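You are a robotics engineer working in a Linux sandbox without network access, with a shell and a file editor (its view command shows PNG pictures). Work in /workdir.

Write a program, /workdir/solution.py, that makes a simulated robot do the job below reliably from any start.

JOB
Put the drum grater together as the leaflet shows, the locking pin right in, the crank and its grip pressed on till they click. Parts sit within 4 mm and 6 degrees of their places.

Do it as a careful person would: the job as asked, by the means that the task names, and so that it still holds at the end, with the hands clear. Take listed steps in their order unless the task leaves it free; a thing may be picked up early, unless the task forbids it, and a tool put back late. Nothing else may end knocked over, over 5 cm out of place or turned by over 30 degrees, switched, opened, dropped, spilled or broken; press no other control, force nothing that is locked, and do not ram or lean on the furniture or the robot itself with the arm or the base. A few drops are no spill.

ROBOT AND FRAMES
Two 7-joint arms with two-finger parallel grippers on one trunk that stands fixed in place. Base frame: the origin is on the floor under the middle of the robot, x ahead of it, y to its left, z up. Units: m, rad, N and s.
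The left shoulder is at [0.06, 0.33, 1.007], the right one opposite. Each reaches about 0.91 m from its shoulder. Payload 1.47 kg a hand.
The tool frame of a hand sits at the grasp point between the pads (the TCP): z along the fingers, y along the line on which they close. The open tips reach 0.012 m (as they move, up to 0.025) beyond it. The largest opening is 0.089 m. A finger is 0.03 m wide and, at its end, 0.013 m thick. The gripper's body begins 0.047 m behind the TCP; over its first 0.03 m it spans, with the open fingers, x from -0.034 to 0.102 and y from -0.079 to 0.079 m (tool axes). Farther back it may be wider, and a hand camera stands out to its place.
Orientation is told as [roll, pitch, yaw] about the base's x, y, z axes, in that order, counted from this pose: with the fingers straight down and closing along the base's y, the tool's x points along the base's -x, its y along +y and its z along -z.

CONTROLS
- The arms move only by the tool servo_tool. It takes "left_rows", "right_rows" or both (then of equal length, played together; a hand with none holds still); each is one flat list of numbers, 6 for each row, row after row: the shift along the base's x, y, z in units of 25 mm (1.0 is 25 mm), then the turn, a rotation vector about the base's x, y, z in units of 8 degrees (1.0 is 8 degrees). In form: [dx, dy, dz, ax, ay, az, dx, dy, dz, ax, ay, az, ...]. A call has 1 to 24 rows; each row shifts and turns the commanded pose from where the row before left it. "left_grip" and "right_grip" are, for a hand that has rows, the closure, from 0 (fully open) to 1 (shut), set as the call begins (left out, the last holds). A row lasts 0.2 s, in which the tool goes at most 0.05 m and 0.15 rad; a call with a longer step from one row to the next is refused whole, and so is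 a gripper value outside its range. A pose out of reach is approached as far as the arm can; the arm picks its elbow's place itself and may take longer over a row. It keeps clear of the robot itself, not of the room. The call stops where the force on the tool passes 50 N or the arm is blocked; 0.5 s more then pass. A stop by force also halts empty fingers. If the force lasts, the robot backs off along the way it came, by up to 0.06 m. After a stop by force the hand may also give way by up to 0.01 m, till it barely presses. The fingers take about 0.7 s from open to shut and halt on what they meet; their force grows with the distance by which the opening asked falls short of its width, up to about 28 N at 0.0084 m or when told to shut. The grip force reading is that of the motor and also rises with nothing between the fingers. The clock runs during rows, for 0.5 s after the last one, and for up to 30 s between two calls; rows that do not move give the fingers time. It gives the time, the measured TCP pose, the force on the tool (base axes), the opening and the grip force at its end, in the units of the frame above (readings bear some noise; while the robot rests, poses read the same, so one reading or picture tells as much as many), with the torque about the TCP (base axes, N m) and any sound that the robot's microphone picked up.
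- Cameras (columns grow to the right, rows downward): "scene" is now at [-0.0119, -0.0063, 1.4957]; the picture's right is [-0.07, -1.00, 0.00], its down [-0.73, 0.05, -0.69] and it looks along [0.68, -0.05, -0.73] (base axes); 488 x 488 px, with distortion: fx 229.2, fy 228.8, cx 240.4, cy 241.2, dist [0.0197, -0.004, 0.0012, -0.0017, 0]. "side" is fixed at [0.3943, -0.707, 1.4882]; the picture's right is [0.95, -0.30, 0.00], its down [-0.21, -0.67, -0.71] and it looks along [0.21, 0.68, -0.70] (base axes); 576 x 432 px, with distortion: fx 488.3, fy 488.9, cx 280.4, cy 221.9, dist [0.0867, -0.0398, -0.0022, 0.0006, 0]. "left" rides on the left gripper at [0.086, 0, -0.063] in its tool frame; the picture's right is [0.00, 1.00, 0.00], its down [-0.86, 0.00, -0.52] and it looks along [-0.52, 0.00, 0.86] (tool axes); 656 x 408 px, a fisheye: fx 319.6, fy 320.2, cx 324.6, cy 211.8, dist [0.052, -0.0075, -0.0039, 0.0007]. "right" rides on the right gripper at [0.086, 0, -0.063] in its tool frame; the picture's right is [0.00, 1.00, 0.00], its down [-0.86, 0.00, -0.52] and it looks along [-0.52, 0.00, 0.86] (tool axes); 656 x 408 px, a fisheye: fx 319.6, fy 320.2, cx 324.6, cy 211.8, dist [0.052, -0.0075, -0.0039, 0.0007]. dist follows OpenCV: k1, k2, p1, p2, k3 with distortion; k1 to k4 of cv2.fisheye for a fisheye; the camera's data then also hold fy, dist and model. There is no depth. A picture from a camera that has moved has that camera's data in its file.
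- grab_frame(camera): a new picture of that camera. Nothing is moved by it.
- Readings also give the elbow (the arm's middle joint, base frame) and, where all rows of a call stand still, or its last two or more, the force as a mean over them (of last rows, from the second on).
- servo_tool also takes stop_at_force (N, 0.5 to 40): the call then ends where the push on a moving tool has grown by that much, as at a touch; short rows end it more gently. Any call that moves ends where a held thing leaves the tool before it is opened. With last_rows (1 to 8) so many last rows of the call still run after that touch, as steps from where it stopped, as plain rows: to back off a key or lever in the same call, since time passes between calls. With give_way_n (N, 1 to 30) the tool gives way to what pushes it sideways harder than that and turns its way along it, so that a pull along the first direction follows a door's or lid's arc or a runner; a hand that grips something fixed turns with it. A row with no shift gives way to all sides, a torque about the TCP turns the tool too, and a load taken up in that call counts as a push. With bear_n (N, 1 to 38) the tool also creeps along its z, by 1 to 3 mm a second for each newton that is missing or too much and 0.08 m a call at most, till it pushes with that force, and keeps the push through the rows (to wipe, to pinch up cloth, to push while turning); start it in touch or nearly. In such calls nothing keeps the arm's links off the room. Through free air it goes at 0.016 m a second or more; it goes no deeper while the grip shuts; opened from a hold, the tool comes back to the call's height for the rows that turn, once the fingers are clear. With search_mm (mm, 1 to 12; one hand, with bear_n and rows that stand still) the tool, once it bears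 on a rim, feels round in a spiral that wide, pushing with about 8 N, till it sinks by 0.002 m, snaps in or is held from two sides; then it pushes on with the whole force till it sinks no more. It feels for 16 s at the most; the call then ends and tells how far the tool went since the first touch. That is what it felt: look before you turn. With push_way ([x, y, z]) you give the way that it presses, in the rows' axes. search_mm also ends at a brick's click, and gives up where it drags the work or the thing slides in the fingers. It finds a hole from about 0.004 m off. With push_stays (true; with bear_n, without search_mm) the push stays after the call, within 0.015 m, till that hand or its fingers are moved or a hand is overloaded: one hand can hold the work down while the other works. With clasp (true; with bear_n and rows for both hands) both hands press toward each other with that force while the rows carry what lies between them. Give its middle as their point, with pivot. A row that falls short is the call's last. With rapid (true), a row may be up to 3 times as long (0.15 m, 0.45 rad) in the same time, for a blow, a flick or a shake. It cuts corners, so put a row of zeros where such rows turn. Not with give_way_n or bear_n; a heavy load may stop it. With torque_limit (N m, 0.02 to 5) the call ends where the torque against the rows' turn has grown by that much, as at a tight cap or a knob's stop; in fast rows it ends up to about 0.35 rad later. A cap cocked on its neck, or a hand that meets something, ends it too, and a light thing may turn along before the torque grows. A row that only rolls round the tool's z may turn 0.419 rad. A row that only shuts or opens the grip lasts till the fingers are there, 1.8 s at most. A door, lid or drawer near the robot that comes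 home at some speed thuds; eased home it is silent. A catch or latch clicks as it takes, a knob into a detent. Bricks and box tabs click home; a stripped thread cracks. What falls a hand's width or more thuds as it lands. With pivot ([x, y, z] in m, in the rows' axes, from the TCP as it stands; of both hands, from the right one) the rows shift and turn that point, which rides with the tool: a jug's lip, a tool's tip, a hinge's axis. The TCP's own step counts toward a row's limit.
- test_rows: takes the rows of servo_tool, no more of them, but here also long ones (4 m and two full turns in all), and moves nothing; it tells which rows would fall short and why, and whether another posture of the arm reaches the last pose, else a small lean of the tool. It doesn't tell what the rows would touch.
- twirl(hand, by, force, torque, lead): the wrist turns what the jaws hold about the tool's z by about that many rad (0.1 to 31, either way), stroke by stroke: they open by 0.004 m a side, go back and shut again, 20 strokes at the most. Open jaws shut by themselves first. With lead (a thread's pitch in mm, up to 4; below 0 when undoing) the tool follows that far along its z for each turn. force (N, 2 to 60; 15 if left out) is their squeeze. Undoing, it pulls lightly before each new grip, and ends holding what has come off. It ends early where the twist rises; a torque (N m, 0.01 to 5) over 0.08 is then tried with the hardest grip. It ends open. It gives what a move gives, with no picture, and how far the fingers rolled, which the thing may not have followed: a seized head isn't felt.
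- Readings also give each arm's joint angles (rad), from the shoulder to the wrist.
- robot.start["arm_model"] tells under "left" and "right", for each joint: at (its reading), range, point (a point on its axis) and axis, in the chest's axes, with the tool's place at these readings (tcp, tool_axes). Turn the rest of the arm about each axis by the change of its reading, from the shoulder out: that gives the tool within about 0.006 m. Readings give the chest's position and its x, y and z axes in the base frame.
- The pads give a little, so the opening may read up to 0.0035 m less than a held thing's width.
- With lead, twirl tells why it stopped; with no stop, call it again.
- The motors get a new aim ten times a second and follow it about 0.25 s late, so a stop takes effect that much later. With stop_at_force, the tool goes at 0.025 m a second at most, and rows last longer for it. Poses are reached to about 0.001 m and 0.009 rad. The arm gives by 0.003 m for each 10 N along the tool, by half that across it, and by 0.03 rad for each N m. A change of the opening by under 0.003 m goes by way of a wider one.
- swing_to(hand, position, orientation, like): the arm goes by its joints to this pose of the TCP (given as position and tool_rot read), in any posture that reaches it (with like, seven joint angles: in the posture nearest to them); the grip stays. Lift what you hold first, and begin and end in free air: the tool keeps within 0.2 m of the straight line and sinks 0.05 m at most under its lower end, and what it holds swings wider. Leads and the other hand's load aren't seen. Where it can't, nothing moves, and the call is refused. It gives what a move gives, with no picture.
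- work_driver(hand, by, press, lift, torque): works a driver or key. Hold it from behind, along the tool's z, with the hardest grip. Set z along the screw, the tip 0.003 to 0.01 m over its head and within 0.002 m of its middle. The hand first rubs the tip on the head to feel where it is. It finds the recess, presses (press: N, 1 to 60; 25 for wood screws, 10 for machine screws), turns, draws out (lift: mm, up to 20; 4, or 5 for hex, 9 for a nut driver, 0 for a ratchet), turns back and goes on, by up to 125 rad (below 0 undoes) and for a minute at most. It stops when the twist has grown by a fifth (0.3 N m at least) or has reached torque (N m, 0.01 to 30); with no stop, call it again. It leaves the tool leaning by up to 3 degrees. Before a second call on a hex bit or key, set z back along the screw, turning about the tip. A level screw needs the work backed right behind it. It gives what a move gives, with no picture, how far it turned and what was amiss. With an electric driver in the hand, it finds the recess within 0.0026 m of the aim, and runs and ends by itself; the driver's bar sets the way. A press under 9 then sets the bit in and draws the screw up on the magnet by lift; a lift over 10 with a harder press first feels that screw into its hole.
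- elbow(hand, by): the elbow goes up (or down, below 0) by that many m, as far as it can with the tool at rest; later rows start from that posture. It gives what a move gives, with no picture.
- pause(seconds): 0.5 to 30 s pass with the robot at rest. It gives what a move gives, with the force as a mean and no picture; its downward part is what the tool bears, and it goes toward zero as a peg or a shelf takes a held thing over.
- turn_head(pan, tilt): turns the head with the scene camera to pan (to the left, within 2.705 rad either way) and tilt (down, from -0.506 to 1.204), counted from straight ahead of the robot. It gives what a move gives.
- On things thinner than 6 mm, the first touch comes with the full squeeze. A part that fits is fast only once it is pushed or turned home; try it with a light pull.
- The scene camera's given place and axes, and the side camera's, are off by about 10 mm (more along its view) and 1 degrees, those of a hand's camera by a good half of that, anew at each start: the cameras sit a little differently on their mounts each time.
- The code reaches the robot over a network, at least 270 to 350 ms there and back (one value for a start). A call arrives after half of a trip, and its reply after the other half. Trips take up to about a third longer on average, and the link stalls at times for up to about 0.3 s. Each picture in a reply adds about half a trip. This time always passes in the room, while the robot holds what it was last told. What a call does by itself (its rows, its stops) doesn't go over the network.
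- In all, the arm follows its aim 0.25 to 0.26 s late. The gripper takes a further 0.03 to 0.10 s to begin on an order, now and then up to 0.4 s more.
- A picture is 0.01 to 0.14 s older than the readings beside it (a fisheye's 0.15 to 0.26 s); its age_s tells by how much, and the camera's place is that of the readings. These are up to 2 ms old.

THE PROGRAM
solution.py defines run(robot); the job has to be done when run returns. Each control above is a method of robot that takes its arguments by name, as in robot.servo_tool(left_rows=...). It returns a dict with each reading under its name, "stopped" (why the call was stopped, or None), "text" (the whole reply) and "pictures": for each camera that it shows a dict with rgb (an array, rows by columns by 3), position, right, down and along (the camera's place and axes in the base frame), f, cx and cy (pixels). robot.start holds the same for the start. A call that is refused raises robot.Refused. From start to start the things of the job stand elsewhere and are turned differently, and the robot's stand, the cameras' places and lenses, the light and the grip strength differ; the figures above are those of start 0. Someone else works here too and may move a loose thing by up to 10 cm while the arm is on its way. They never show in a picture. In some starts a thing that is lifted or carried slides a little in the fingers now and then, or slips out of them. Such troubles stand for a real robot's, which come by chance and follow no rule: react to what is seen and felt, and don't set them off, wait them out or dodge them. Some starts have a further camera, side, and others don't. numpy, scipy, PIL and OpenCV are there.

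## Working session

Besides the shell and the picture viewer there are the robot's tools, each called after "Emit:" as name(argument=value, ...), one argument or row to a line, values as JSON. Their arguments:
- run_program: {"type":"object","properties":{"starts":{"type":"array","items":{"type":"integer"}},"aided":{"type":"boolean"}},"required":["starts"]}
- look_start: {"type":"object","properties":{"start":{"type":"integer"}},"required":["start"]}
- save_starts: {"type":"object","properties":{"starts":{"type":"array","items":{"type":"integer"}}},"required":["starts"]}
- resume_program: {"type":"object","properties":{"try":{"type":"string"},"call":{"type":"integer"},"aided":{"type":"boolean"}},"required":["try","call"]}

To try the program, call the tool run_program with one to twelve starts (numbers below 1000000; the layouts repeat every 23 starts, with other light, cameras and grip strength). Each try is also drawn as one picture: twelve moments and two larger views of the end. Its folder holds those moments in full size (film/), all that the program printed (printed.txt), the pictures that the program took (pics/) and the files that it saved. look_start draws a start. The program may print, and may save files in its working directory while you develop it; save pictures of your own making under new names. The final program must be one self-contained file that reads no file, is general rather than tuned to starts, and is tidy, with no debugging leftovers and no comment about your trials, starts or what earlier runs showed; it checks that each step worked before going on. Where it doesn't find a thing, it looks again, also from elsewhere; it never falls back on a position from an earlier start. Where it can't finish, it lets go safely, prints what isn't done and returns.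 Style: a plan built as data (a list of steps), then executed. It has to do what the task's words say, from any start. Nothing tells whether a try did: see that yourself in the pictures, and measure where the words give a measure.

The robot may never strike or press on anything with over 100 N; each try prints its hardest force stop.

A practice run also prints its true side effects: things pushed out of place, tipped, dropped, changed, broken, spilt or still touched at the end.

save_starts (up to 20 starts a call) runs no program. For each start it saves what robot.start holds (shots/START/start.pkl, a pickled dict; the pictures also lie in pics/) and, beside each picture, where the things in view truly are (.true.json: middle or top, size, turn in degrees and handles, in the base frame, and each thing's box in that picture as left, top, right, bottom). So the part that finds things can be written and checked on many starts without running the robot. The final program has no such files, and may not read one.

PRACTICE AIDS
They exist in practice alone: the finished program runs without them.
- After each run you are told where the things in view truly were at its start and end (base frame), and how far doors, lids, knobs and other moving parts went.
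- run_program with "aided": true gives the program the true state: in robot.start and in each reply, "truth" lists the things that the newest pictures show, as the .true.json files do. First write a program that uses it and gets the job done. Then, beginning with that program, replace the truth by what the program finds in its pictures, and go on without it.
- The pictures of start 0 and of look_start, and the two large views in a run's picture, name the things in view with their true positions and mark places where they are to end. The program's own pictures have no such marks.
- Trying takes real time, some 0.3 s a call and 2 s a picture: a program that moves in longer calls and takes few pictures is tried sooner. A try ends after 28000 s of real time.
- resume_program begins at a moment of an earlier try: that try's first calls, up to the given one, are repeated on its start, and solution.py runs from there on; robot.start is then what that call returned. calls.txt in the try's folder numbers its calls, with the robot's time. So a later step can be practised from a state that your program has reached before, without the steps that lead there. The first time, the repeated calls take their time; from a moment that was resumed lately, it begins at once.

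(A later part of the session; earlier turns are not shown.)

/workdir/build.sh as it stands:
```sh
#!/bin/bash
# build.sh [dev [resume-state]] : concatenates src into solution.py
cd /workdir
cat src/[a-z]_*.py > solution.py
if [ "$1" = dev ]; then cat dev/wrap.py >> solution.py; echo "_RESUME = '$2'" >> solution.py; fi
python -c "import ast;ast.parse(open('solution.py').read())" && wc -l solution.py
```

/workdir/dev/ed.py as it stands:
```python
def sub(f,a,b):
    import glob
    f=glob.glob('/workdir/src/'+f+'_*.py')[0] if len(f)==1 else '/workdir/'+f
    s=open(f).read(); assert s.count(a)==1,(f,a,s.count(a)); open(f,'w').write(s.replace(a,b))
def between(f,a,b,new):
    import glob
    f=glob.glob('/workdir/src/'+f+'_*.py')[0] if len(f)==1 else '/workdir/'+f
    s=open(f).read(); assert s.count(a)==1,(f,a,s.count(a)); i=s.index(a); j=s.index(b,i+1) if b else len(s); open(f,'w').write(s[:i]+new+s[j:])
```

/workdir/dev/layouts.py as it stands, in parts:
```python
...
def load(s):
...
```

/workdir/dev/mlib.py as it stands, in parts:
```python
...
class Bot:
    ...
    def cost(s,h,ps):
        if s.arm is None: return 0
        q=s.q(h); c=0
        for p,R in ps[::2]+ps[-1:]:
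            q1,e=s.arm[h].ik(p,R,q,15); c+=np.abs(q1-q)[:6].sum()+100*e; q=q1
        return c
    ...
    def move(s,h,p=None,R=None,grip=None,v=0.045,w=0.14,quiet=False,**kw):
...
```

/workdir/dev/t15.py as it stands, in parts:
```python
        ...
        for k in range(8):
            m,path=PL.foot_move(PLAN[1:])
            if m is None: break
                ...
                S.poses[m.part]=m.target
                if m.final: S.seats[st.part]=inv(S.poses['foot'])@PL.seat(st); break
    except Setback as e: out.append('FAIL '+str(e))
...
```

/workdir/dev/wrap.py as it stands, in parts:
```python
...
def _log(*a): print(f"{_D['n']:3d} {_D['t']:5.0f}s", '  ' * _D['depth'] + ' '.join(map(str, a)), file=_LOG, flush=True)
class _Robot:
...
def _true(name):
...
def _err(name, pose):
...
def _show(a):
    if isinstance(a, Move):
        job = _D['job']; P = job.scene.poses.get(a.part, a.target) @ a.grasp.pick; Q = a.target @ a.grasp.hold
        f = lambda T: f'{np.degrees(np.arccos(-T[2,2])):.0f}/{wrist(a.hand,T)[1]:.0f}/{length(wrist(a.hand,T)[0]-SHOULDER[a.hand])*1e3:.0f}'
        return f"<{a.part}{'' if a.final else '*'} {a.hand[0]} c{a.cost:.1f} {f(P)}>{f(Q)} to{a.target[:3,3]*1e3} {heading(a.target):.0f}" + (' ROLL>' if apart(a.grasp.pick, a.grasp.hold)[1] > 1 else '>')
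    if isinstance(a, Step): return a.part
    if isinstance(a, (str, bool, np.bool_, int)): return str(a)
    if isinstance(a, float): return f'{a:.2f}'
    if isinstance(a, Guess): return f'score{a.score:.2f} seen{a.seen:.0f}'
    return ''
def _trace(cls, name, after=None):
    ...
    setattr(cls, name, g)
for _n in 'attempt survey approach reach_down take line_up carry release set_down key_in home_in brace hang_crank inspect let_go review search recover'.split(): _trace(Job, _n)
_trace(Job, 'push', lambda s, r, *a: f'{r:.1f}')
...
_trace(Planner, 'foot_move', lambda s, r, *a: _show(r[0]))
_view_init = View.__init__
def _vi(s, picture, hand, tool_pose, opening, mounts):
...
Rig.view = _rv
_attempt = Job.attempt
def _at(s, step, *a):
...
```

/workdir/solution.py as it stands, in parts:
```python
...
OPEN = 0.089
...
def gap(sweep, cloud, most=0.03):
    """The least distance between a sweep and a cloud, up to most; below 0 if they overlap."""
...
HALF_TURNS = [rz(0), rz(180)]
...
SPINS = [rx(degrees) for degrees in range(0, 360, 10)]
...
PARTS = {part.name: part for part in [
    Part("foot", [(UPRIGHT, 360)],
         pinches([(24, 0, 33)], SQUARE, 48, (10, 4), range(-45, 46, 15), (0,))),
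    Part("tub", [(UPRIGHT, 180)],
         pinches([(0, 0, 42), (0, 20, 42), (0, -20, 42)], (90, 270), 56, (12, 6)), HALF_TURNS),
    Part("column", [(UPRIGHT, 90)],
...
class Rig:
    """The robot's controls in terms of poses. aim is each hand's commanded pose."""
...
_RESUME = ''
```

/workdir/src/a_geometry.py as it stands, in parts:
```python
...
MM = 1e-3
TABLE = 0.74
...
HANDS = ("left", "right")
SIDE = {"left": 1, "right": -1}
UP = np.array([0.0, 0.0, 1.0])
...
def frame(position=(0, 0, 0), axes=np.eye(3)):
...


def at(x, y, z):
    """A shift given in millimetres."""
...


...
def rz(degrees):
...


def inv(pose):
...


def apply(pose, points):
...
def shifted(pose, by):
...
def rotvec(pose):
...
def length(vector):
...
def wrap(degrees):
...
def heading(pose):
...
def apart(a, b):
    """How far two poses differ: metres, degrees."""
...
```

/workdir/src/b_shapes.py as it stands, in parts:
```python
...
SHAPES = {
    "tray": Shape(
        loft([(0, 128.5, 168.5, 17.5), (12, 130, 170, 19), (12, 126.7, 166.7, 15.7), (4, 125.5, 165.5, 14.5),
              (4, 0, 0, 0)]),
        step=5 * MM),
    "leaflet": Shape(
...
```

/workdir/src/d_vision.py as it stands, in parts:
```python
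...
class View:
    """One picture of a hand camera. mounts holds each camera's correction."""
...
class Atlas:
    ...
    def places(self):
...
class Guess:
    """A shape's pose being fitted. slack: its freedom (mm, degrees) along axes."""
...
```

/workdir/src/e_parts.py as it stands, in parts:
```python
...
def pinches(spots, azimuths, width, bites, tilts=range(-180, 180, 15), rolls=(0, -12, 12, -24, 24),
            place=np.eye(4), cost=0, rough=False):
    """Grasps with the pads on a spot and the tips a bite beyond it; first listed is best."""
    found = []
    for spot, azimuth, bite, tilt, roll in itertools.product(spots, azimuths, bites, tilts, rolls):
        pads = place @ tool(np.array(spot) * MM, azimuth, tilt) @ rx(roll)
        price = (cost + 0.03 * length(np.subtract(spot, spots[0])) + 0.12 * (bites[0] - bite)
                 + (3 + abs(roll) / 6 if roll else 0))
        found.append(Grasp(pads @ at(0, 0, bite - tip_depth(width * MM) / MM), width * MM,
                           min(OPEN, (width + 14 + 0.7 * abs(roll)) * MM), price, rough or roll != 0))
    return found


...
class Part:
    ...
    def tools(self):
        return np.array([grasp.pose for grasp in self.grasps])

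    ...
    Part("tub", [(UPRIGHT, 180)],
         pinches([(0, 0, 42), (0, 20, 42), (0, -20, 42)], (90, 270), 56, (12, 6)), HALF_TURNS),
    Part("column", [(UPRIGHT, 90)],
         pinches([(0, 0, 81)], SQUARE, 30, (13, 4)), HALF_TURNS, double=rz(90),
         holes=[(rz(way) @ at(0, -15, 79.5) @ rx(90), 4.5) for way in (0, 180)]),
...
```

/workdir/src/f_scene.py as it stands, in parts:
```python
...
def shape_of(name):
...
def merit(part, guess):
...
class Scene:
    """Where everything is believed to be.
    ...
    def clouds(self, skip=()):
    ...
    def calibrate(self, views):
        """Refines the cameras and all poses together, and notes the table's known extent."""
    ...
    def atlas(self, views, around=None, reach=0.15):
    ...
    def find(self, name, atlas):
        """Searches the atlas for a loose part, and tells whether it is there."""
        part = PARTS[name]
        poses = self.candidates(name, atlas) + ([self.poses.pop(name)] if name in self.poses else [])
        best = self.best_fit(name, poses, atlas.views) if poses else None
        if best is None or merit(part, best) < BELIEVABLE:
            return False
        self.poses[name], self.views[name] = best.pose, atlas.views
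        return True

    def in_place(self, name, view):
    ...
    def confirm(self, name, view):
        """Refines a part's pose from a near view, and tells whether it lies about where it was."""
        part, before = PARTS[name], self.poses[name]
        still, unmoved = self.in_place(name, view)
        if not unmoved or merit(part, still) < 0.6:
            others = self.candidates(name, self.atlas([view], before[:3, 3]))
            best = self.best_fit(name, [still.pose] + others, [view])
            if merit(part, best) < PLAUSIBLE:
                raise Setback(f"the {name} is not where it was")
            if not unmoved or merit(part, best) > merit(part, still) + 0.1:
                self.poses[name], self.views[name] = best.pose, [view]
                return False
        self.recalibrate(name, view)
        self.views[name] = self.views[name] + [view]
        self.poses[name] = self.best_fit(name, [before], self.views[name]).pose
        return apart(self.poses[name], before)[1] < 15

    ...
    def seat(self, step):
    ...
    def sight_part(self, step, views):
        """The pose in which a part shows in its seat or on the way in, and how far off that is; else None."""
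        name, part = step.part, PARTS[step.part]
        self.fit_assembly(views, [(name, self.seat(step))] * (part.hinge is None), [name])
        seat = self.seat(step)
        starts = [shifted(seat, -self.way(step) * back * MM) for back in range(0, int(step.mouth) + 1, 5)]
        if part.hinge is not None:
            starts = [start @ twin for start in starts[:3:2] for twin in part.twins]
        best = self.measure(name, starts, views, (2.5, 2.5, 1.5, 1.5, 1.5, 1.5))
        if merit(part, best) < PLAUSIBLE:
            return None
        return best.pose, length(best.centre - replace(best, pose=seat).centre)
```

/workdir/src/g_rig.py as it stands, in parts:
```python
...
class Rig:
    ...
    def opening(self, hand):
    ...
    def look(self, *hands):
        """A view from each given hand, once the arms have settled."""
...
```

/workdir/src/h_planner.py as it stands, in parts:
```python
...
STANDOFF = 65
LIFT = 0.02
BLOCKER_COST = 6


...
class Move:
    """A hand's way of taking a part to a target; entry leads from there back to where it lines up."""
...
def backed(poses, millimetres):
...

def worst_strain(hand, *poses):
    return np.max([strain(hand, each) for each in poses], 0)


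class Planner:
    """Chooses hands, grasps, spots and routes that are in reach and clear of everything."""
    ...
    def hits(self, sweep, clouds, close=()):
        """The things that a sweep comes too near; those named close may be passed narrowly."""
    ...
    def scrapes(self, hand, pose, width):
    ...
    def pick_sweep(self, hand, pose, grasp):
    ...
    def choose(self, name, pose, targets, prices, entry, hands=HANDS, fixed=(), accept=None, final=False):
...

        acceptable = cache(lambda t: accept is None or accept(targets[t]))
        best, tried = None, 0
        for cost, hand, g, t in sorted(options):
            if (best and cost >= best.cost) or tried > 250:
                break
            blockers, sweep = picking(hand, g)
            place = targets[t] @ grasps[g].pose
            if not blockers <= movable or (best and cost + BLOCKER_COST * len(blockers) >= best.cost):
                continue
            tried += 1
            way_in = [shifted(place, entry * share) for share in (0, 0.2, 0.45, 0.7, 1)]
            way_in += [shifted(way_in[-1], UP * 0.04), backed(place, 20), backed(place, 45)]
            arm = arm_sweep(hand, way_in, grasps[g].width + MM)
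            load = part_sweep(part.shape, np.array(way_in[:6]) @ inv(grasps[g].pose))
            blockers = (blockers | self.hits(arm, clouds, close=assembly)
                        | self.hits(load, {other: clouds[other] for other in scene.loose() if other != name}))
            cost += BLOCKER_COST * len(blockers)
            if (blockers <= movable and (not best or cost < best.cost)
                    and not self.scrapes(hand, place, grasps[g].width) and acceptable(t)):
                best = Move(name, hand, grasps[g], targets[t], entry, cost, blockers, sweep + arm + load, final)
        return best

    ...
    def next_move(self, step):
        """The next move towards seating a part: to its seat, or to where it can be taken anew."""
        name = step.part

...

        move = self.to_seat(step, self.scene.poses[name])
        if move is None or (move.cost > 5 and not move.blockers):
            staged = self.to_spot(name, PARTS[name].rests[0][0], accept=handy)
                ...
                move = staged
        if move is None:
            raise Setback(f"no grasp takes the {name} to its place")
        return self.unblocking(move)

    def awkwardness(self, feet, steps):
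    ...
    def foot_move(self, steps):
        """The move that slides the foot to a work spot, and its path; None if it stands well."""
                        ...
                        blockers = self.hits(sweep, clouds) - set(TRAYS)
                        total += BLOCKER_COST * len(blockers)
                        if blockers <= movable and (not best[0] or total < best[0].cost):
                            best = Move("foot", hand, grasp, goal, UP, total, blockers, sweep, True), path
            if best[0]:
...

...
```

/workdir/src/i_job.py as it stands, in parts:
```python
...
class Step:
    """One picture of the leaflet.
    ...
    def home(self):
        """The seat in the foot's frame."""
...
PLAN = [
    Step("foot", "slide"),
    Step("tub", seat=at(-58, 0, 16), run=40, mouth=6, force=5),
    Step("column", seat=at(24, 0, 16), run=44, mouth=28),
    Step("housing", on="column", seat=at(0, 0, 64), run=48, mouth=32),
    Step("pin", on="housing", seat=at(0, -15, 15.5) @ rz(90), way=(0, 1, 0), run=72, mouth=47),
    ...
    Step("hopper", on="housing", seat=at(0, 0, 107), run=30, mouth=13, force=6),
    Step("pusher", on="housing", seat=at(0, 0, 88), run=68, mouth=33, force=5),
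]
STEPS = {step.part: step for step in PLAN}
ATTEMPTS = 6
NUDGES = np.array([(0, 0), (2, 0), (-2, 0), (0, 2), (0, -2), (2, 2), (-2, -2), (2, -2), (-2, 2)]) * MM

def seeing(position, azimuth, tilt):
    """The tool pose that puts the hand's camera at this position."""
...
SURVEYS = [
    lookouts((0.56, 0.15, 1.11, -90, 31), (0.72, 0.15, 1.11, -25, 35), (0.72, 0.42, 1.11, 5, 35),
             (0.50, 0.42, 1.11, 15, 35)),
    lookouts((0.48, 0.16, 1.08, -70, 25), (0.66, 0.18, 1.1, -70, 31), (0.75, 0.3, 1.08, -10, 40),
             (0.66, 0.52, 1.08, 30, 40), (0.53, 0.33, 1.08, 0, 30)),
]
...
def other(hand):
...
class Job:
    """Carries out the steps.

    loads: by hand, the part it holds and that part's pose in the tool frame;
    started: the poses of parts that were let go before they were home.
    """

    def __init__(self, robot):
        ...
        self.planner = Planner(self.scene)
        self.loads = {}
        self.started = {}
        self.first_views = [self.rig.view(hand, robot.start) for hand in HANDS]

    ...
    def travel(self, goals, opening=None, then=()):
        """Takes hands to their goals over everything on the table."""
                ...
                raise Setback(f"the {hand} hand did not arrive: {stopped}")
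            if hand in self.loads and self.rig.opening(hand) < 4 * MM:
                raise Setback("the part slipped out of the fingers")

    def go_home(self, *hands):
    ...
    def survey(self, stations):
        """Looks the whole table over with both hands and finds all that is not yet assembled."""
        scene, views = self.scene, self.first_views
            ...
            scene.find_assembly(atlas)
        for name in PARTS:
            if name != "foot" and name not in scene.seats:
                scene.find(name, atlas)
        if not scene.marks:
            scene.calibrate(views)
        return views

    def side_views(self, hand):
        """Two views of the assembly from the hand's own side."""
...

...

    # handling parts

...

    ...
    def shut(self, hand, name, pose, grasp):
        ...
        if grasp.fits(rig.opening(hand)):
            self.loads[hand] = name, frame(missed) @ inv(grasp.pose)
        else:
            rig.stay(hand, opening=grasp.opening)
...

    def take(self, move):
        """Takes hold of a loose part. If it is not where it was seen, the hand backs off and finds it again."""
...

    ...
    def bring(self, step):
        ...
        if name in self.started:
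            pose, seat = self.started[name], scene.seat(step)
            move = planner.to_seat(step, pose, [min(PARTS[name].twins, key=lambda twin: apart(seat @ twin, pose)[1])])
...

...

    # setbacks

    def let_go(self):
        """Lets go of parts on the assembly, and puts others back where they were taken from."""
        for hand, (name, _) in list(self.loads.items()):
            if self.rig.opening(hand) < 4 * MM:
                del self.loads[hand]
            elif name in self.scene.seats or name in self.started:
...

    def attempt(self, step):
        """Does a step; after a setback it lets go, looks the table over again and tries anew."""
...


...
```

```bash
cd /workdir/dev; python - <<'E'
from ed import *
sub('f','''"""Searches the atlas for a loose part, and tells whether it is there."""''','''"""Searches the atlas for a loose part, and gives the merit of what it finds."""''')
sub('f',"""            return False
        self.poses[name], self.views[name] = best.pose, atlas.views
        return True
""","""            return 0
        self.poses[name], self.views[name] = best.pose, atlas.views
        return merit(part, best)
""")
sub('f','''"""The pose in which a part shows in its seat or on the way in, and how far off that is; else None."""''','''"""The pose that fits a part best in its seat or on the way in, how far off it is, and its merit."""''')
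sub('f',"""        if merit(part, best) < PLAUSIBLE:
            return None
        return best.pose, length(best.centre - replace(best, pose=seat).centre)
""","""        return best.pose, length(best.centre - replace(best, pose=seat).centre), merit(part, best)
""")
sub('i',"""    started: the poses of parts that were let go before they were home.
""","""    started: parts that lie on the assembly but are not home; passed: the steps done that fit no part.
""")
sub('i',"self.started = {}\n","self.started = set()\n        self.passed = set()\n        self.setbacks = Counter()\n")
sub('i','''"""Looks the whole table over with both hands and finds all that is not yet assembled."""''','''"""Looks the whole table over with both hands, and gives the merit of each loose part's find."""''')
sub('i',"""        for name in PARTS:
            if name != "foot" and name not in scene.seats:
                scene.find(name, atlas)
        if not scene.marks:
            scene.calibrate(views)
        return views
""","""        merits = {name: scene.find(name, atlas) for name in PARTS if name != "foot" and name not in scene.seats}
        if not scene.marks:
            scene.calibrate(views)
        return merits
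""")
between('i','    def side_views','    # handling parts','''    def side_views(self, *hands):
        """Two views of the assembly from each hand's own side."""
        views = []
        for hand, way in itertools.product(hands, (-1, 1)):
            self.go_home(other(hand))
            end = rz(90 + 90 * SIDE[hand]) @ seeing(np.array([191, 45 * way, 240]) * MM, 25 * way, -12)
            self.travel({hand: self.scene.poses["foot"] @ at(24, 0, 0) @ end}, OPEN)
            views += self.rig.look(hand)
        return views

    def inspect(self, step, views, rival=0):
        """Tells whether the views show the part home, and notes if it is partly in; rival: the merit to beat."""
        scene, name = self.scene, step.part
        self.started.discard(name)
        scene.seats.pop(name, None)
        pose, off, belief = scene.sight_part(step, views)
        if belief < max(rival, PLAUSIBLE):
            return False
        if off > step.play * MM or (step.click and name not in self.rig.clicked):
            self.started.add(name)
            scene.poses[name] = pose
            return False
        scene.seats[name] = step.home if PARTS[name].hinge is None else inv(scene.poses["foot"]) @ pose
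        scene.poses.pop(name, None)
        return True

''')
sub('i',"pose, seat = self.started[name], scene.seat(step)","pose, seat = scene.poses[name], scene.seat(step)")
sub('i',"""            if move is None:
                return
            hand, grasp = move.hand, move.grasp""","""            if move is None:
                self.passed.add(step.part)
                return
            hand, grasp = move.hand, move.grasp""")
sub('i',"""    Step("pusher", on="housing", seat=at(0, 0, 88), run=68, mouth=33, force=5),
""","""    Step("pusher", on="housing", seat=at(0, 0, 88), run=68, mouth=33, force=5),
    Step("last look", "check"),
""")
sub('i',"STEPS = {step.part: step for step in PLAN}\n","STEPS = {step.part: step for step in PLAN}\nFITTINGS = [step for step in PLAN if step.action == \"insert\"]\n")
sub('i',"foot_move(PLAN[1:])","foot_move(FITTINGS)")
sub('i',"    # setbacks\n",'''    def check(self, step):
        """Looks from both sides whether every part is still home."""
        views = self.side_views(*HANDS)
        for fitting in FITTINGS:
            self.scene.sight_part(fitting, views)
        self.passed.add(step.part)

    # setbacks
''')
between('i','    def attempt(',None,'''    def review(self, step):
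        """Lets go, and finds out where everything is; each time from other places."""
        self.let_go()
        merits = self.survey(SURVEYS[self.setbacks[step.part] % len(SURVEYS)])
        self.started.clear()
        doubtful = [STEPS[name] for name in (step.on, step.part) if name in PARTS and self.setbacks[step.part]
                    and (merits.get(name, 1) < 0.6 or name in self.scene.seats and PARTS[name].hinge is not None)]
        views = self.side_views(*HANDS) if doubtful else []
        for each in doubtful:
            if each.on == "foot" or each.on in self.scene.seats:
                self.inspect(each, views, merits.get(each.part, 0))

    def pending(self):
        return [step for step in PLAN if step.part not in {*self.passed, *self.scene.seats}]

    def work(self):
        """Does the first step that is not done, again and again; after a setback it looks things over first."""
        unsure = True
        while self.pending() and self.setbacks[self.pending()[0].part] < ATTEMPTS:
            step = self.pending()[0]
            try:
                getattr(self, "review" if unsure else step.action)(step)
                unsure = False
            except Setback as setback:
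                print(f"Setback with the {step.part}: {setback}")
                self.setbacks[step.part] += 1
                unsure = True


def run(robot):
    job = Job(robot)
    job.work()
    try:
        job.let_go()
        job.go_home(*HANDS)
    except Setback as setback:
        print(f"Could not clear the hands: {setback}")
    left = [step.part for step in job.pending()]
    print("Not done: " + ", ".join(left) if left else "The grater is put together.")
''')
# wrapper
between('dev/wrap.py',"for _n in 'attempt","_view_init =","""for _n in 'slide insert check survey approach reach_down take take_fitted line_up carry release set_down key_in home_in brace hang_crank side_views let_go review search recover'.split(): _trace(Job, _n)
_trace(Job, 'inspect', lambda s, r, *a: f'{r}')
_trace(Scene, 'confirm', lambda s, r, n, *a: f'{r} ' + _err(n, s.poses[n]))
_trace(Scene, 'in_place', lambda s, r, n, *a: f'{r[1]} ' + _show(r[0]) + ' ' + _err(n, r[0].pose))
_trace(Scene, 'find', lambda s, r, n, *a: f'{r:.2f} ' + (_err(n, s.poses[n]) if r else ''))
def _rel(s, st, pose):
    t, f = _true(st.part), _true('foot'); foot = s.poses['foot']; mid = SHAPES[st.part].middle
    out = f"est{(apply(inv(foot) @ pose, mid) - apply(st.home, mid)) * 1e3}"
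    if t and f:
        F = frame([*f['centre'][:2], TABLE]) @ rz(f['yaw']); out += f" true{(apply(inv(F), np.array(t['centre'])) - apply(st.home, mid)) * 1e3} tilt{t['tilt']}"
    return out
_trace(Scene, 'sight_part', lambda s, r, st, *a: f'off{r[1]*1e3:.1f} merit{r[2]:.2f} ' + _rel(s, st, r[0]))
_trace(Scene, 'sight_seat', lambda s, r, st, *a: f"d{(inv(s.poses['foot']) @ r - inv(s.poses['foot']) @ s.seat(st))[:3,3]*1e3} foot " + _err('foot', s.poses['foot']))
_trace(Scene, 'refit_foot', lambda s, r, *a: f"{s.poses['foot'][:2,3]*1e3} {heading(s.poses['foot']):.1f} " + _err('foot', s.poses['foot']))
_trace(Scene, 'fit_held', lambda s, r, n, h, v, *a: f'score{r[1]:.2f} d{(apply(r[0], SHAPES[n].middle) - apply(h, SHAPES[n].middle))*1e3} r{np.degrees(rotvec(r[0] @ inv(h)))} ' + _err(n, v.tool @ r[0]))
_trace(Planner, 'next_move', lambda s, r, *a: _show(r))
_trace(Planner, 'foot_move', lambda s, r, *a: _show(r[0]))
""")
between('dev/wrap.py',"_attempt = Job.attempt",None,"""def _saving(name):
    f = getattr(Job, name)
    def g(s, step):
        _D['job'] = s; raw = lambda vs: [v.raw[:4] for v in vs]; sc = s.scene
        _pk.dump(dict(step=step.part, kind=name, poses=sc.poses, seats=sc.seats, footprints=sc.footprints, cradles=sc.cradles, mounts=s.rig.mounts, aim=s.rig.aim, loads=s.loads, passed=s.passed, started=s.started,
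                      clicked=s.rig.clicked, setbacks=s.setbacks, close_ups=sc.close_ups, marks={n: (g.pose, raw(g.views)) for n, g in sc.marks.items()},
                      views={n: raw(vs) for n, vs in sc.views.items()}, reading={k: v for k, v in s.rig.reading.items() if k != 'pictures'}), open(f"state_{_D['n']}_{name[0]}{step.part[:6].strip()}.pkl", 'wb'))
        return f(s, step)
    setattr(Job, name, g)
for _n in ('insert', 'review', 'check', 'slide'): _saving(_n)
_run = run
def run(robot):
    if _RESUME:
        st = _pk.load(open(_RESUME, 'rb')); init = Job.__init__
        def _init(s, r):
            v = Rig.view; Rig.view = lambda *a: None
            r.start = dict(st['reading'], **r.start); init(s, r); Rig.view = v; s.first_views = []; sc = s.scene
            s.rig.mounts.update(st['mounts']); s.rig.aim, s.rig.clicked = st['aim'], st['clicked']; made = {}
            for k in 'poses seats footprints cradles close_ups'.split(): setattr(sc, k, st[k])
            for k in 'loads passed started setbacks'.split(): setattr(s, k, st[k])
            cook = lambda vs: [made.get(id(v[0])) or made.setdefault(id(v[0]), View(*v, s.rig.mounts)) for v in vs]
            sc.views = {n: cook(vs) for n, vs in st['views'].items()}; sc.marks = {n: Guess(shape_of(n), p, cook(vs)) for n, (p, vs) in st['marks'].items()}
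            if st['kind'] != 'review':
                def once(step): del s.review
                s.review = once
        Job.__init__ = _init; _D['n'] = int(_RESUME.split('_')[-2])
    try: _run(_Robot(robot))
    except Exception: _log(_tb.format_exc()); print(_tb.format_exc()[-600:])
    _log('END')
""")
sub('dev/wrap.py',"@ a.grasp.pick; Q = a.target @ a.grasp.hold","@ a.grasp.pose; Q = a.target @ a.grasp.pose")
sub('dev/wrap.py',"(' ROLL>' if apart(a.grasp.pick, a.grasp.hold)[1] > 1 else '>')","(' ROUGH>' if a.grasp.rough else '>')")
sub('dev/wrap.py',"    if isinstance(a, Move):","    if isinstance(a, Move) and a.grasp:")
s=open('t15.py').read().replace('grasp.pick','grasp.pose').replace('grasp.hold','grasp.pose').replace("(' ROLL' if apart(m.grasp.pose,m.grasp.pose)[1]>1 else '')","(' ROUGH' if m.grasp.rough else '')").replace('PLAN[1:]','FITTINGS').replace("inv(S.poses['foot'])@PL.seat(st)","st.home")
open('t15.py','w').write(s)
E
export OPENBLAS_NUM_THREADS=1; (python t15.py $(seq 23 34) > /tmp/a.txt 2>&1 & python t15.py $(seq 35 45) > /tmp/b.txt 2>&1; wait); cat /tmp/a.txt /tmp/b.txt | cut -c1-420
```

```text
0 10s foo r c9.6 0/39/603>0/-60/572 [[0.62 0.02] -90 36 ] | tub* l c12.0 24/94/611>24/123/574 ROUGH | hou* l c6.9 45/-1/612>45/44/289
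1 2s foo r c9.8 0/-150/555>0/23/557 [[ 0.64 -0.05] -90 41 ] | FAIL the drum is in the way of the tub and can't be moved
2 3s foo r c8.0 0/-48/581>0/121/488 [[ 0.54 -0.01] -90 38 ] | hou r c4.8 45/124/611>45/108/428
3 6s foo r c9.5 0/56/627>0/118/515 [[ 0.58 -0.03] -90 19 ]
4 3s foo r c7.8 0/100/522>0/117/462 [[ 0.54 -0.06] -90 16 ] | tub r c4.0 30/-51/636>30/46/409
5 3s foo r c7.3 0/95/476>0/-58/441 [[ 0.5  -0.04] -90 36 ]
6 3s foo l c7.2 0/18/542>0/-52/481 [[0.5  0.01] -90 19 ] | pus* r c1.2 0/-131/394>0/-134/464
7 3s foo r c7.9 0/-145/476>0/28/467 [[ 0.54 -0.05] -90 40 ] | pus* r c1.2 0/-49/482>0/-44/368 | hop r c4.5 30/-74/640>30/-70/446
8 15s foo r c8.4 15/-27/596>15/-17/418 ROUGH [[ 0.54 -0.01] -132 28 pinch] | foo r c7.4 0/76/481>0/30/480 [[ 0.54 -0.03] -90 14 ] | pus* r c1.6 0/-91/458>0/-94/497 | pus* r c1.3 0/-124/497>0/-110/391
9 6s foo r c8.3 0/114/542>0/38/510 [[ 0.58 -0.03] -100 23 ] | hou* l c7.9 45/27/641>45/27/450
10 3s foo r c7.6 0/-67/486>0/-152/424 [[ 0.5  -0.07] -90 22 ] | tub r c4.1 30/-45/625>30/51/361 | hop* r c1.2 0/-12/444>0/-1/485
11 2s 
12 2s pus* r c1.1 0/-48/472>0/-50/507
13 3s foo r c7.9 0/145/487>0/26/457 [[ 0.54 -0.08] -90 29 ]
14 11s pus* r c1.1 0/-31/432>0/-42/414 | foo r c8.0 0/103/591>0/122/489 [[ 0.54 -0.01] -90 19 ] | pus* r c1.1 0/-102/414>0/-114/418
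15 32s foo l c9.2 15/-23/588>15/-16/451 ROUGH [[0.58 0.11] -38 21 pinch] | col* l c1.9 0/138/500>0/124/425 | foo l c8.1 0/-14/514>0/-61/519 [[0.58 0.07] -90 14 ] | hou l c6.2 45/60/638>45/-74/465 | hop r c4.9 30/74/639>30/-61/517
16 13s col* l c1.0 0/144/419>0/135/385 | foo l c9.4 0/119/634>0/36/446 [[0.48 0.05] -90 34 ]
17 6s foo l c7.0 0/-135/450>0/-53/451 [[0.48 0.04] -90 20 ] | pin* l c2.2 0/5/341>0/40/320
18 2s 
19 2s 
20 3s foo l c7.9 0/-135/565>0/35/513 [[0.54 0.01] -90 37 ] | tub* l c7.8 12/-100/598>12/-106/559 ROUGH
21 4s foo l c7.3 0/-117/491>0/43/501 [[ 0.48 -0.04] -90 35 ] | pus* r c1.2 0/-49/430>0/-60/345
22 82s col* l c1.5 0/51/550>0/60/403 | hou* r c1.1 0/11/427>0/-0/404 | foo r c9.2 30/-0/586>30/11/376 ROUGH [[ 0.54 -0.08] 20 31 pinch] | foo r c7.7 0/7/492>0/116/457 [[ 0.54 -0.08] -90 27 ]
```

```bash
cd /workdir/dev; python - <<'E'
from ed import *
sub('h',"BLOCKER_COST = 6\n","")
sub('h',"def worst_strain(",'''def hindrance(blockers):
    """The price of moving things out of the way first; it is higher for those that may roll."""
    return sum(15 if PARTS[name].twins is SPINS else 6 for name in blockers)


def worst_strain(''')
sub('h',"cost + BLOCKER_COST * len(blockers) >= best.cost","cost + hindrance(blockers) >= best.cost")
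between('h',"            cost += BLOCKER_COST * len(blockers)","        return best\n","""            if (blockers <= movable and (not best or cost + hindrance(blockers) < best.cost)
                    and not self.scrapes(hand, place, grasps[g].width) and acceptable(t)):
                best = Move(name, hand, grasps[g], targets[t], entry, cost + hindrance(blockers), blockers,
                            sweep + arm + load, final)
""")
sub('h',"""                        total += BLOCKER_COST * len(blockers)
                        if blockers <= movable and (not best[0] or total < best[0].cost):
""","""                        total += hindrance(blockers) if blockers <= movable else np.inf
                        if total < (best[0].cost if best[0] else np.inf):
""")
sub('h',"if move is None or (move.cost > 5 and not move.blockers):","if move is None or move.cost > 5 + 3 * bool(move.blockers):")
E
export OPENBLAS_NUM_THREADS=1; python t15.py 23 24 43 2>&1 | cut -c1-400; cd ..; ./build.sh dev
```

```text
0 10s foo r c9.6 0/39/603>0/-60/572 [[0.62 0.02] -90 36 ] | tub* l c12.0 24/94/611>24/123/574 ROUGH | hou* l c6.9 45/-1/612>45/44/289
1 2s foo r c9.8 0/-150/555>0/23/557 [[ 0.64 -0.05] -90 41 ] | FAIL the drum is in the way of the tub and can't be moved
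20 3s foo l c7.9 0/-135/565>0/35/513 [[0.54 0.01] -90 37 ] | tub* l c7.8 12/-100/598>12/-106/559 ROUGH
2011 solution.py
```

```bash
cd /workdir/dev; cat > t24.py <<'E'
from vis import *
poses,fp,cr,M=pickle.load(open(f'/tmp/scene{sys.argv[1]}.pkl','rb')); S=Scene(M); S.poses,S.footprints,S.cradles=poses,fp,cr; PL=Planner(S)
n=sys.argv[2]; part=PARTS[n]; pose=poses[n]; print({k:(np.round(p[:2,3],3),round(heading(p))) for k,p in poses.items()})
picks=pose@part.tools; clouds=S.clouds(skip=[n])
for hand in HANDS:
    costs=part.costs+worst_strain(hand,picks,backed(picks,STANDOFF),shifted(picks,UP*LIFT)); print(hand,np.isfinite(costs).sum())
    for g in np.argsort(costs)[:14]:
        if np.isfinite(costs[g]):
            gr=part.grasps[g]; sw=PL.pick_sweep(hand,picks[g],gr)
            print(f'{costs[g]:.1f}',gr.pose[:3,3]*1e3,gr.pose[:3,2],gr.rough,PL.scrapes(hand,picks[g],gr.width),f'{gap(sw[:2],apply(pose,part.shape.cloud))*1e3:.1f}',PL.hits(sw,clouds))
E
OPENBLAS_NUM_THREADS=1 python t24.py 24 tub
```

```text
{'left tray': (array([0.76, 0.21]), 82), 'right tray': (array([ 0.74, -0.44]), 95), 'foot': (array([ 0.63, -0.08]), 85), 'leaflet': (array([ 0.98, -0.12]), 3), 'tub': (array([0.85, 0.26]), 178), 'column': (array([0.65, 0.37]), 78), 'housing': (array([ 0.85, -0.06]), -34), 'pin': (array([0.66, 0.14]), -9), 'drum': (array([0.74, 0.22]), -98), 'crank': (array([ 0.64, -0.41]), -85), 'grip': (array([ 0.63, -0.51]), -85), 'hopper': (array([ 0.76, -0.36]), 83), 'pusher': (array([ 0.85, -0.36]), 71)}
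left 76
8.7 [ 3.34 -0.   49.5 ] [-0.41  0.   -0.91] True False 11.1 {'drum'}
8.7 [ 3.34 -0.   49.5 ] [-0.41  0.   -0.91] True False 11.1 {'drum'}
8.8 [ 3.34 -1.94 49.25] [-0.41  0.24 -0.88] True False 11.1 {'drum'}
8.8 [ 3.34 -1.94 49.25] [-0.41  0.24 -0.88] True False 11.1 {'drum'}
9.0 [ 3.34  1.94 49.25] [-0.41 -0.24 -0.88] True False 11.0 {'drum'}
9.0 [ 3.34  1.94 49.25] [-0.41 -0.24 -0.88] True False 11.0 {'drum'}
9.2 [  3.34 -20.    49.5 ] [-0.41  0.   -0.91] True False 11.1 {'drum'}
9.2 [  3.34 -20.    49.5 ] [-0.41  0.   -0.91] True False 11.1 {'drum'}
9.3 [ 5.78 -0.   54.99] [-0.41  0.   -0.91] True False 13.3 {'drum'}
9.3 [ 5.78 -0.   54.99] [-0.41  0.   -0.91] True False 13.3 {'drum'}
9.3 [ 3.34 20.   49.5 ] [-0.41  0.   -0.91] True False 11.2 {'drum'}
9.3 [ 3.34 20.   49.5 ] [-0.41  0.   -0.91] True False 11.2 {'drum'}
9.4 [ 3.34 18.06 49.25] [-0.41  0.24 -0.88] True False 11.1 {'drum'}
9.4 [ 3.34 18.06 49.25] [-0.41  0.24 -0.88] True False 11.1 {'drum'}
right 0
```

```bash
cd /workdir/dev; cat >> t24.py <<'E'
hand='left'; costs=part.costs+worst_strain(hand,picks,backed(picks,STANDOFF),shifted(picks,UP*LIFT))
for g in np.argsort(costs)[:76:4]:
    gr=part.grasps[g]; sw=PL.pick_sweep(hand,picks[g],gr)
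    print(f'{costs[g]:.1f}',gr.pose[:3,3]*1e3,gr.pose[:3,2],np.array([gap([(sw[0][0],b[None])],clouds['drum'])*1e3 for b in sw[0][1]]).round().astype(int),round(gap(sw[1:2],clouds['drum'])*1e3))
E
OPENBLAS_NUM_THREADS=1 python t24.py 24 tub | tail -19
```

```text
8.7 [ 3.34 -0.   49.5 ] [-0.41  0.   -0.91] [30 30 30 30 30 14 10  5  0  1 14 30 30] 30
9.0 [ 3.34  1.94 49.25] [-0.41 -0.24 -0.88] [30 30 30 30 30 15 11  6  0 -1  5 30 30] 30
9.3 [ 5.78 -0.   54.99] [-0.41  0.   -0.91] [14 10  5  3  6 30 30 30 30 30 19 30 30] 30
9.4 [ 3.34 18.06 49.25] [-0.41  0.24 -0.88] [14 11  6  1 -1 30 30 30 30 30  4 30 30] 30
9.4 [ 3.34 -3.75 48.5 ] [-0.41  0.46 -0.79] [11  8  2 -3 -3 30 30 30 30 30  5 30 30] 30
9.5 [  3.34 -18.06  49.25] [-0.41 -0.24 -0.88] [13  9  4 -1 -1 30 30 30 30 30  5 30 30] 30
9.7 [ 3.34 21.94 49.25] [-0.41 -0.24 -0.88] [30 30 30 30 30 17 13  8  2  1  5 30 30] 30
9.9 [ 3.34  3.75 48.5 ] [-0.41 -0.46 -0.79] [30 30 30 30 30 13 10  4 -1 -2 -2 30 22] 30
10.0 [ 3.34 16.25 48.5 ] [-0.41  0.46 -0.79] [30 30 30 30 30 12  9  5 -1 -2 -3 30 30] 30
10.0 [ 5.78 -6.49 53.25] [-0.41  0.46 -0.79] [30 30 30 30 30 11  7  2 -2 -1 10 30 30] 30
10.1 [  3.34 -23.75  48.5 ] [-0.41  0.46 -0.79] [30 30 30 30 30 14 10  6  2  3 15 30 30] 30
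10.3 [  3.34 -16.25  48.5 ] [-0.41 -0.46 -0.79] [12  8  3 -3 -2 30 30 30 30 30 -1 23 22] 30
10.5 [ 3.34 -5.31 47.31] [-0.41  0.65 -0.65] [10  6  1 -5 -5 30 30 30 30 30  3 30 30] 30
10.6 [ 5.78 13.51 53.25] [-0.41  0.46 -0.79] [12  9  5  0 -1 30 30 30 30 30  0 30 30] 30
10.7 [  5.78 -26.49  53.25] [-0.41  0.46 -0.79] [30 30 30 30 30 14 10  6  5  8 20 30 30] 30
11.0 [ 3.34 14.69 47.31] [-0.41  0.65 -0.65] [30 30 30 30 30 10  6  3 -2 -4 -8 26 25] 30
11.2 [  3.34 -25.31  47.31] [-0.41  0.65 -0.65] [14 10  5  2  4 30 30 30 30 30 16 30 30] 30
11.7 [ 5.78 10.82 51.18] [-0.41  0.65 -0.65] [30 30 30 30 30 10  7  3 -2 -3 -4 28 30] 30
11.9 [  5.78 -29.18  51.18] [-0.41  0.65 -0.65] [30 30 30 30 30 14 10  6  5  9 21 30 30] 30
```

```bash
cd /workdir/dev; python - <<'E'
from ed import *
sub('e',"0.7 * abs(roll)","0.3 * abs(roll)")
E
export OPENBLAS_NUM_THREADS=1; python t15.py 23 24 43 2>&1 | cut -c1-400; cd ..; ./build.sh dev
```

```text
0 11s foo r c9.6 0/39/603>0/-60/572 [[0.62 0.02] -90 36 ] | tub* l c12.0 24/94/611>24/123/574 ROUGH | hou* l c6.9 45/-1/612>45/44/289
1 3s foo r c9.8 0/-150/555>0/23/557 [[ 0.64 -0.05] -90 41 ] | tub* l c18.2 38/-98/619>38/-50/635 ROUGH | hou r c6.4 45/-54/633>45/35/412
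20 3s foo l c7.9 0/-135/565>0/35/513 [[0.54 0.01] -90 37 ] | tub* l c7.8 12/-100/598>12/-106/559 ROUGH
2011 solution.py
```

```bash
cd /workdir/dev; python - <<'E'
from ed import *
sub('e',"(90, 270), 56, (12, 6)), HALF_TURNS),","""(90, 270), 56, (12, 6))
         + [grasp for end in (53, -53) for grasp in pinches(
             [(0, end, 42)], (0, 180), 2, (7, 2), rolls=(0,), cost=2, rough=True)], HALF_TURNS),""")
sub('i',"""            if hand in self.loads and self.rig.opening(hand) < 4 * MM:
""","""            if hand in self.loads and self.emptied(hand):
""")
sub('i',"""            if self.rig.opening(hand) < 4 * MM:
""","""            if self.emptied(hand):
""")
sub('i',"""            self.loads[hand] = name, frame(missed) @ inv(grasp.pose)
""","""            self.loads[hand], self.widths[hand] = (name, frame(missed) @ inv(grasp.pose)), grasp.width
""")
sub('i',"        self.loads = {}\n","        self.loads, self.widths = {}, {}\n")
sub('i',"    def take(self, move):",'''    def emptied(self, hand):
        return self.rig.opening(hand) < 0.4 * self.widths[hand] - 1.5 * MM

    def take(self, move):''')
sub('dev/wrap.py',"loads=s.loads, passed","loads=s.loads, widths=s.widths, passed")
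sub('dev/wrap.py',"'loads passed started setbacks'","'loads widths passed started setbacks'")
E
export OPENBLAS_NUM_THREADS=1; python t15.py 23 24 43 2>&1 | cut -c1-400; cd ..; ./build.sh dev
cat > dev/S <<'E'
#!/bin/bash
# S RUNPREFIX : summary of a batch
for d in /workdir/runs/$1*; do echo "== $(basename $d) $(tail -1 $d/log.txt | cut -c1-12) | $(grep -v '^$' $d/printed.txt | tr '\n' ';' | cut -c1-400)"; grep -h "heard: [tp]\|left the tool\|REFUSED\|Error\|blocked" $d/log.txt | sed -e 's/  */ /g' | cut -c1-170 | head -5; done
E
chmod +x dev/S
```

```text
0 8s foo r c9.6 0/39/603>0/-60/572 [[0.62 0.02] -90 36 ] | tub* l c7.1 30/-1/586>30/31/528 ROUGH | hou* l c6.9 45/-1/612>45/44/289
1 2s foo r c9.8 0/-150/555>0/23/557 [[ 0.64 -0.05] -90 41 ] | tub* l c8.3 30/-1/593>30/55/607 ROUGH | hou r c6.4 45/-54/633>45/35/412
20 2s foo l c7.9 0/-135/565>0/35/513 [[0.54 0.01] -90 37 ] | tub* l c4.7 15/-5/577>15/-12/532 ROUGH
2016 solution.py
```

Emit:
run_program(
  starts=[46,47,54,57],
  aided=true,
)

```text
start 46: the program ran to its end; ended at 691 s after 309 calls; force stops 0; side effects: none; picture: runs/024_start46/film.png
truly, at the start (base frame, m): grater foot middle [0.693, -0.039, 0.762], turned 167.0 degrees; catch tub middle [0.842, 0.344, 0.769], turned 4.0 degrees; grater column middle [0.527, -0.045, 0.788], turned 9.0 degrees; grater housing middle [0.872, 0.075, 0.8], turned 72.0 degrees; locking pin middle [0.621, 0.226, 0.752], turned -85.0 degrees; grater drum middle [0.691, 0.313, 0.767], turned 96.0 degrees; feed hopper middle [0.784, -0.294, 0.761], turned -68.0 degrees; food pusher middle [0.722, -0.416, 0.785], turned -79.0 degrees; grater crank middle [0.641, -0.292, 0.756], turned -13.0 degrees; crank grip middle [0.598, -0.381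, 0.756], turned 76.0 degrees
truly, at the end (base frame, m): grater foot middle [0.627, 0.011, 0.762], turned -93.0 degrees; catch tub middle [0.63, 0.069, 0.781], turned 87.0 degrees; grater column middle [0.625, -0.014, 0.804], turned 87.0 degrees; grater housing middle [0.625, -0.014, 0.88], turned -93.0 degrees; locking pin middle [0.608, -0.013, 0.835], turned -93.0 degrees; grater drum middle [0.625, -0.012, 0.885], turned 177.0 degrees; feed hopper middle [0.625, -0.014, 0.944], turned 87.0 degrees; food pusher middle [0.626, -0.015, 0.949], turned -4.0 degrees; grater crank middle [0.62, -0.083, 0.854], turned 180.0 degrees; crank grip middle [0.617, -0.103, 0.823], turned -3.0 degrees; drum tray middle [0.705, 0.309, 0.746], turned -85.0 degrees; crank tray middle [0.724, -0.35, 0.746], turned -103.0 degrees; processor work bowl middle [0.15, 0.71, 0.961], turned -90.0 degrees
The grater is put together.

start 47: the program ran to its end; ended at 664 s after 345 calls; force stops 0; side effects: none; picture: runs/024_start47/film.png
truly, at the start (base frame, m): grater foot middle [0.626, -0.083, 0.762], turned 85.0 degrees; catch tub middle [0.847, 0.262, 0.769], turned -2.0 degrees; grater column middle [0.649, 0.372, 0.788], turned -101.0 degrees; grater housing middle [0.854, -0.061, 0.8], turned -34.0 degrees; locking pin middle [0.658, 0.146, 0.752], turned -98.0 degrees; grater drum middle [0.745, 0.216, 0.767], turned 80.0 degrees; feed hopper middle [0.757, -0.359, 0.761], turned 83.0 degrees; food pusher middle [0.85, -0.359, 0.785], turned -21.0 degrees; grater crank middle [0.639, -0.409, 0.756], turned 5.0 degrees; crank grip middle [0.627, -0.508, 0.756], turned 96.0 degrees; drum tray middle [0.759, 0.209, 0.746], turned -97.0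 degrees
truly, at the end (base frame, m): grater foot middle [0.63, -0.047, 0.762], turned -84.0 degrees; catch tub middle [0.624, 0.012, 0.781], turned 96.0 degrees; grater column middle [0.65, 0.369, 0.788], turned -103.0 degrees; grater housing middle [0.854, -0.061, 0.8], turned -34.0 degrees; locking pin middle [0.658, 0.145, 0.752], turned -97.0 degrees; grater drum middle [0.745, 0.215, 0.768], turned 172.0 degrees; feed hopper middle [0.757, -0.359, 0.761], turned 83.0 degrees; food pusher middle [0.85, -0.359, 0.785], turned -21.0 degrees; grater crank middle [0.639, -0.409, 0.756], turned 5.0 degrees; crank grip middle [0.627, -0.508, 0.756], turned 96.0 degrees; processor work bowl middle [0.2, 0.61, 0.961], turned -90.0 degrees; crank tray middle [0.736, -0.438, 0.746], turned -85.0 degrees; drum tray middle [0.759, 0.207, 0.746], turned -97.0 degrees
Setback with the column: swing_to was refused: it found no way there; nothing moved
Setback with the column: swing_to was refused: it found no way there; nothing moved
Setback with the column: swing_to was refused: it found no way there; nothing moved
Setback with the column: swing_to was refused: it found no way there; nothing moved
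Setback with the column: swing_to was refused: it found no way there; nothing moved
Setback with the column: swing_to was refused: it found no way there; nothing moved
Not done: column, housing, pin, drum, crank, grip, hopper, pusher, last look

start 54: the program ran to its end; ended at 790 s after 385 calls; force stops 0; side effects: none; picture: runs/024_start54/film.png
truly, at the start (base frame, m): grater foot middle [0.744, -0.014, 0.762], turned -132.0 degrees; catch tub middle [0.691, 0.242, 0.769], turned -175.0 degrees; grater column middle [0.53, 0.128, 0.788], turned 163.0 degrees; grater housing middle [0.658, -0.435, 0.804], turned -82.0 degrees; locking pin middle [0.54, 0.217, 0.752], turned -89.0 degrees; grater drum middle [0.616, 0.299, 0.767], turned 88.0 degrees; feed hopper middle [0.753, -0.389, 0.761], turned 15.0 degrees; food pusher middle [0.585, -0.388, 0.785], turned -96.0 degrees; grater crank middle [0.547, -0.32, 0.756], turned 8.0 degrees; crank grip middle [0.54, -0.419, 0.756], turned 96.0 degrees; crank tray middle [0.646, -0.344, 0.746], turned -82.0 degrees
truly, at the end (base frame, m): grater foot middle [0.54, -0.029, 0.762], turned -95.0 degrees; catch tub middle [0.546, 0.028, 0.781], turned 85.0 degrees; grater column middle [0.538, -0.053, 0.804], turned 85.0 degrees; grater housing middle [0.538, -0.052, 0.88], turned -95.0 degrees; locking pin middle [0.522, -0.051, 0.835], turned -96.0 degrees; grater drum middle [0.539, -0.05, 0.885], turned 175.0 degrees; feed hopper middle [0.538, -0.053, 0.944], turned 85.0 degrees; food pusher middle [0.539, -0.053, 0.949], turned -95.0 degrees; grater crank middle [0.532, -0.121, 0.854], turned -177.0 degrees; crank grip middle [0.53, -0.141, 0.823], turned -5.0 degrees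; crank tray middle [0.646, -0.344, 0.746], turned -82.0 degrees; drum tray middle [0.63, 0.293, 0.746], turned -89.0 degrees
Setback with the pin: the pin does not sit right
The grater is put together.

start 57: the program ran to its end; ended at 687 s after 350 calls; force stops 0; side effects: processor bowl is still touched; picture: runs/024_start57/film.png
truly, at the start (base frame, m): grater foot middle [0.5, -0.023, 0.762], turned -81.0 degrees; catch tub middle [0.677, 0.314, 0.769], turned -35.0 degrees; grater column middle [0.463, 0.363, 0.792], turned 161.0 degrees; grater housing middle [0.628, -0.358, 0.804], turned -145.0 degrees; locking pin middle [0.486, 0.187, 0.752], turned -97.0 degrees; grater drum middle [0.572, 0.258, 0.767], turned 3.0 degrees; feed hopper middle [0.703, -0.018, 0.757], turned -150.0 degrees; food pusher middle [0.667, -0.178, 0.781], turned 128.0 degrees; grater crank middle [0.5, -0.368, 0.756], turned -1.0 degrees; crank grip middle [0.477, -0.465, 0.756], turned 89.0 degrees; drum tray middle [0.587, 0.251, 0.746], turned -97.0 degrees; crank tray middle [0.593, -0.407, 0.746], turned -91.0 degrees
truly, at the end (base frame, m): grater foot middle [0.5, -0.023, 0.762], turned -81.0 degrees; catch tub middle [0.491, 0.035, 0.781], turned -80.0 degrees; grater column middle [0.504, -0.047, 0.804], turned 99.0 degrees; grater housing middle [0.504, -0.046, 0.88], turned -80.0 degrees; locking pin middle [0.487, -0.05, 0.835], turned -80.0 degrees; grater drum middle [0.504, -0.044, 0.885], turned -170.0 degrees; feed hopper middle [0.504, -0.047, 0.944], turned -80.0 degrees; food pusher middle [0.504, -0.047, 0.949], turned -169.0 degrees; grater crank middle [0.515, -0.115, 0.854], turned -167.0 degrees; crank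 grip middle [0.517, -0.135, 0.823], turned 10.0 degrees; crank tray middle [0.594, -0.407, 0.746], turned -91.0 degrees; drum tray middle [0.586, 0.25, 0.746], turned -97.0 degrees
Setback with the column: the left hand did not arrive: stopped in row 2 (left hand): the arm was blocked (forearm on something outside); the commanded pose is now the measured one
Setback with the pin: the pin does not sit right
The grater is put together.
```

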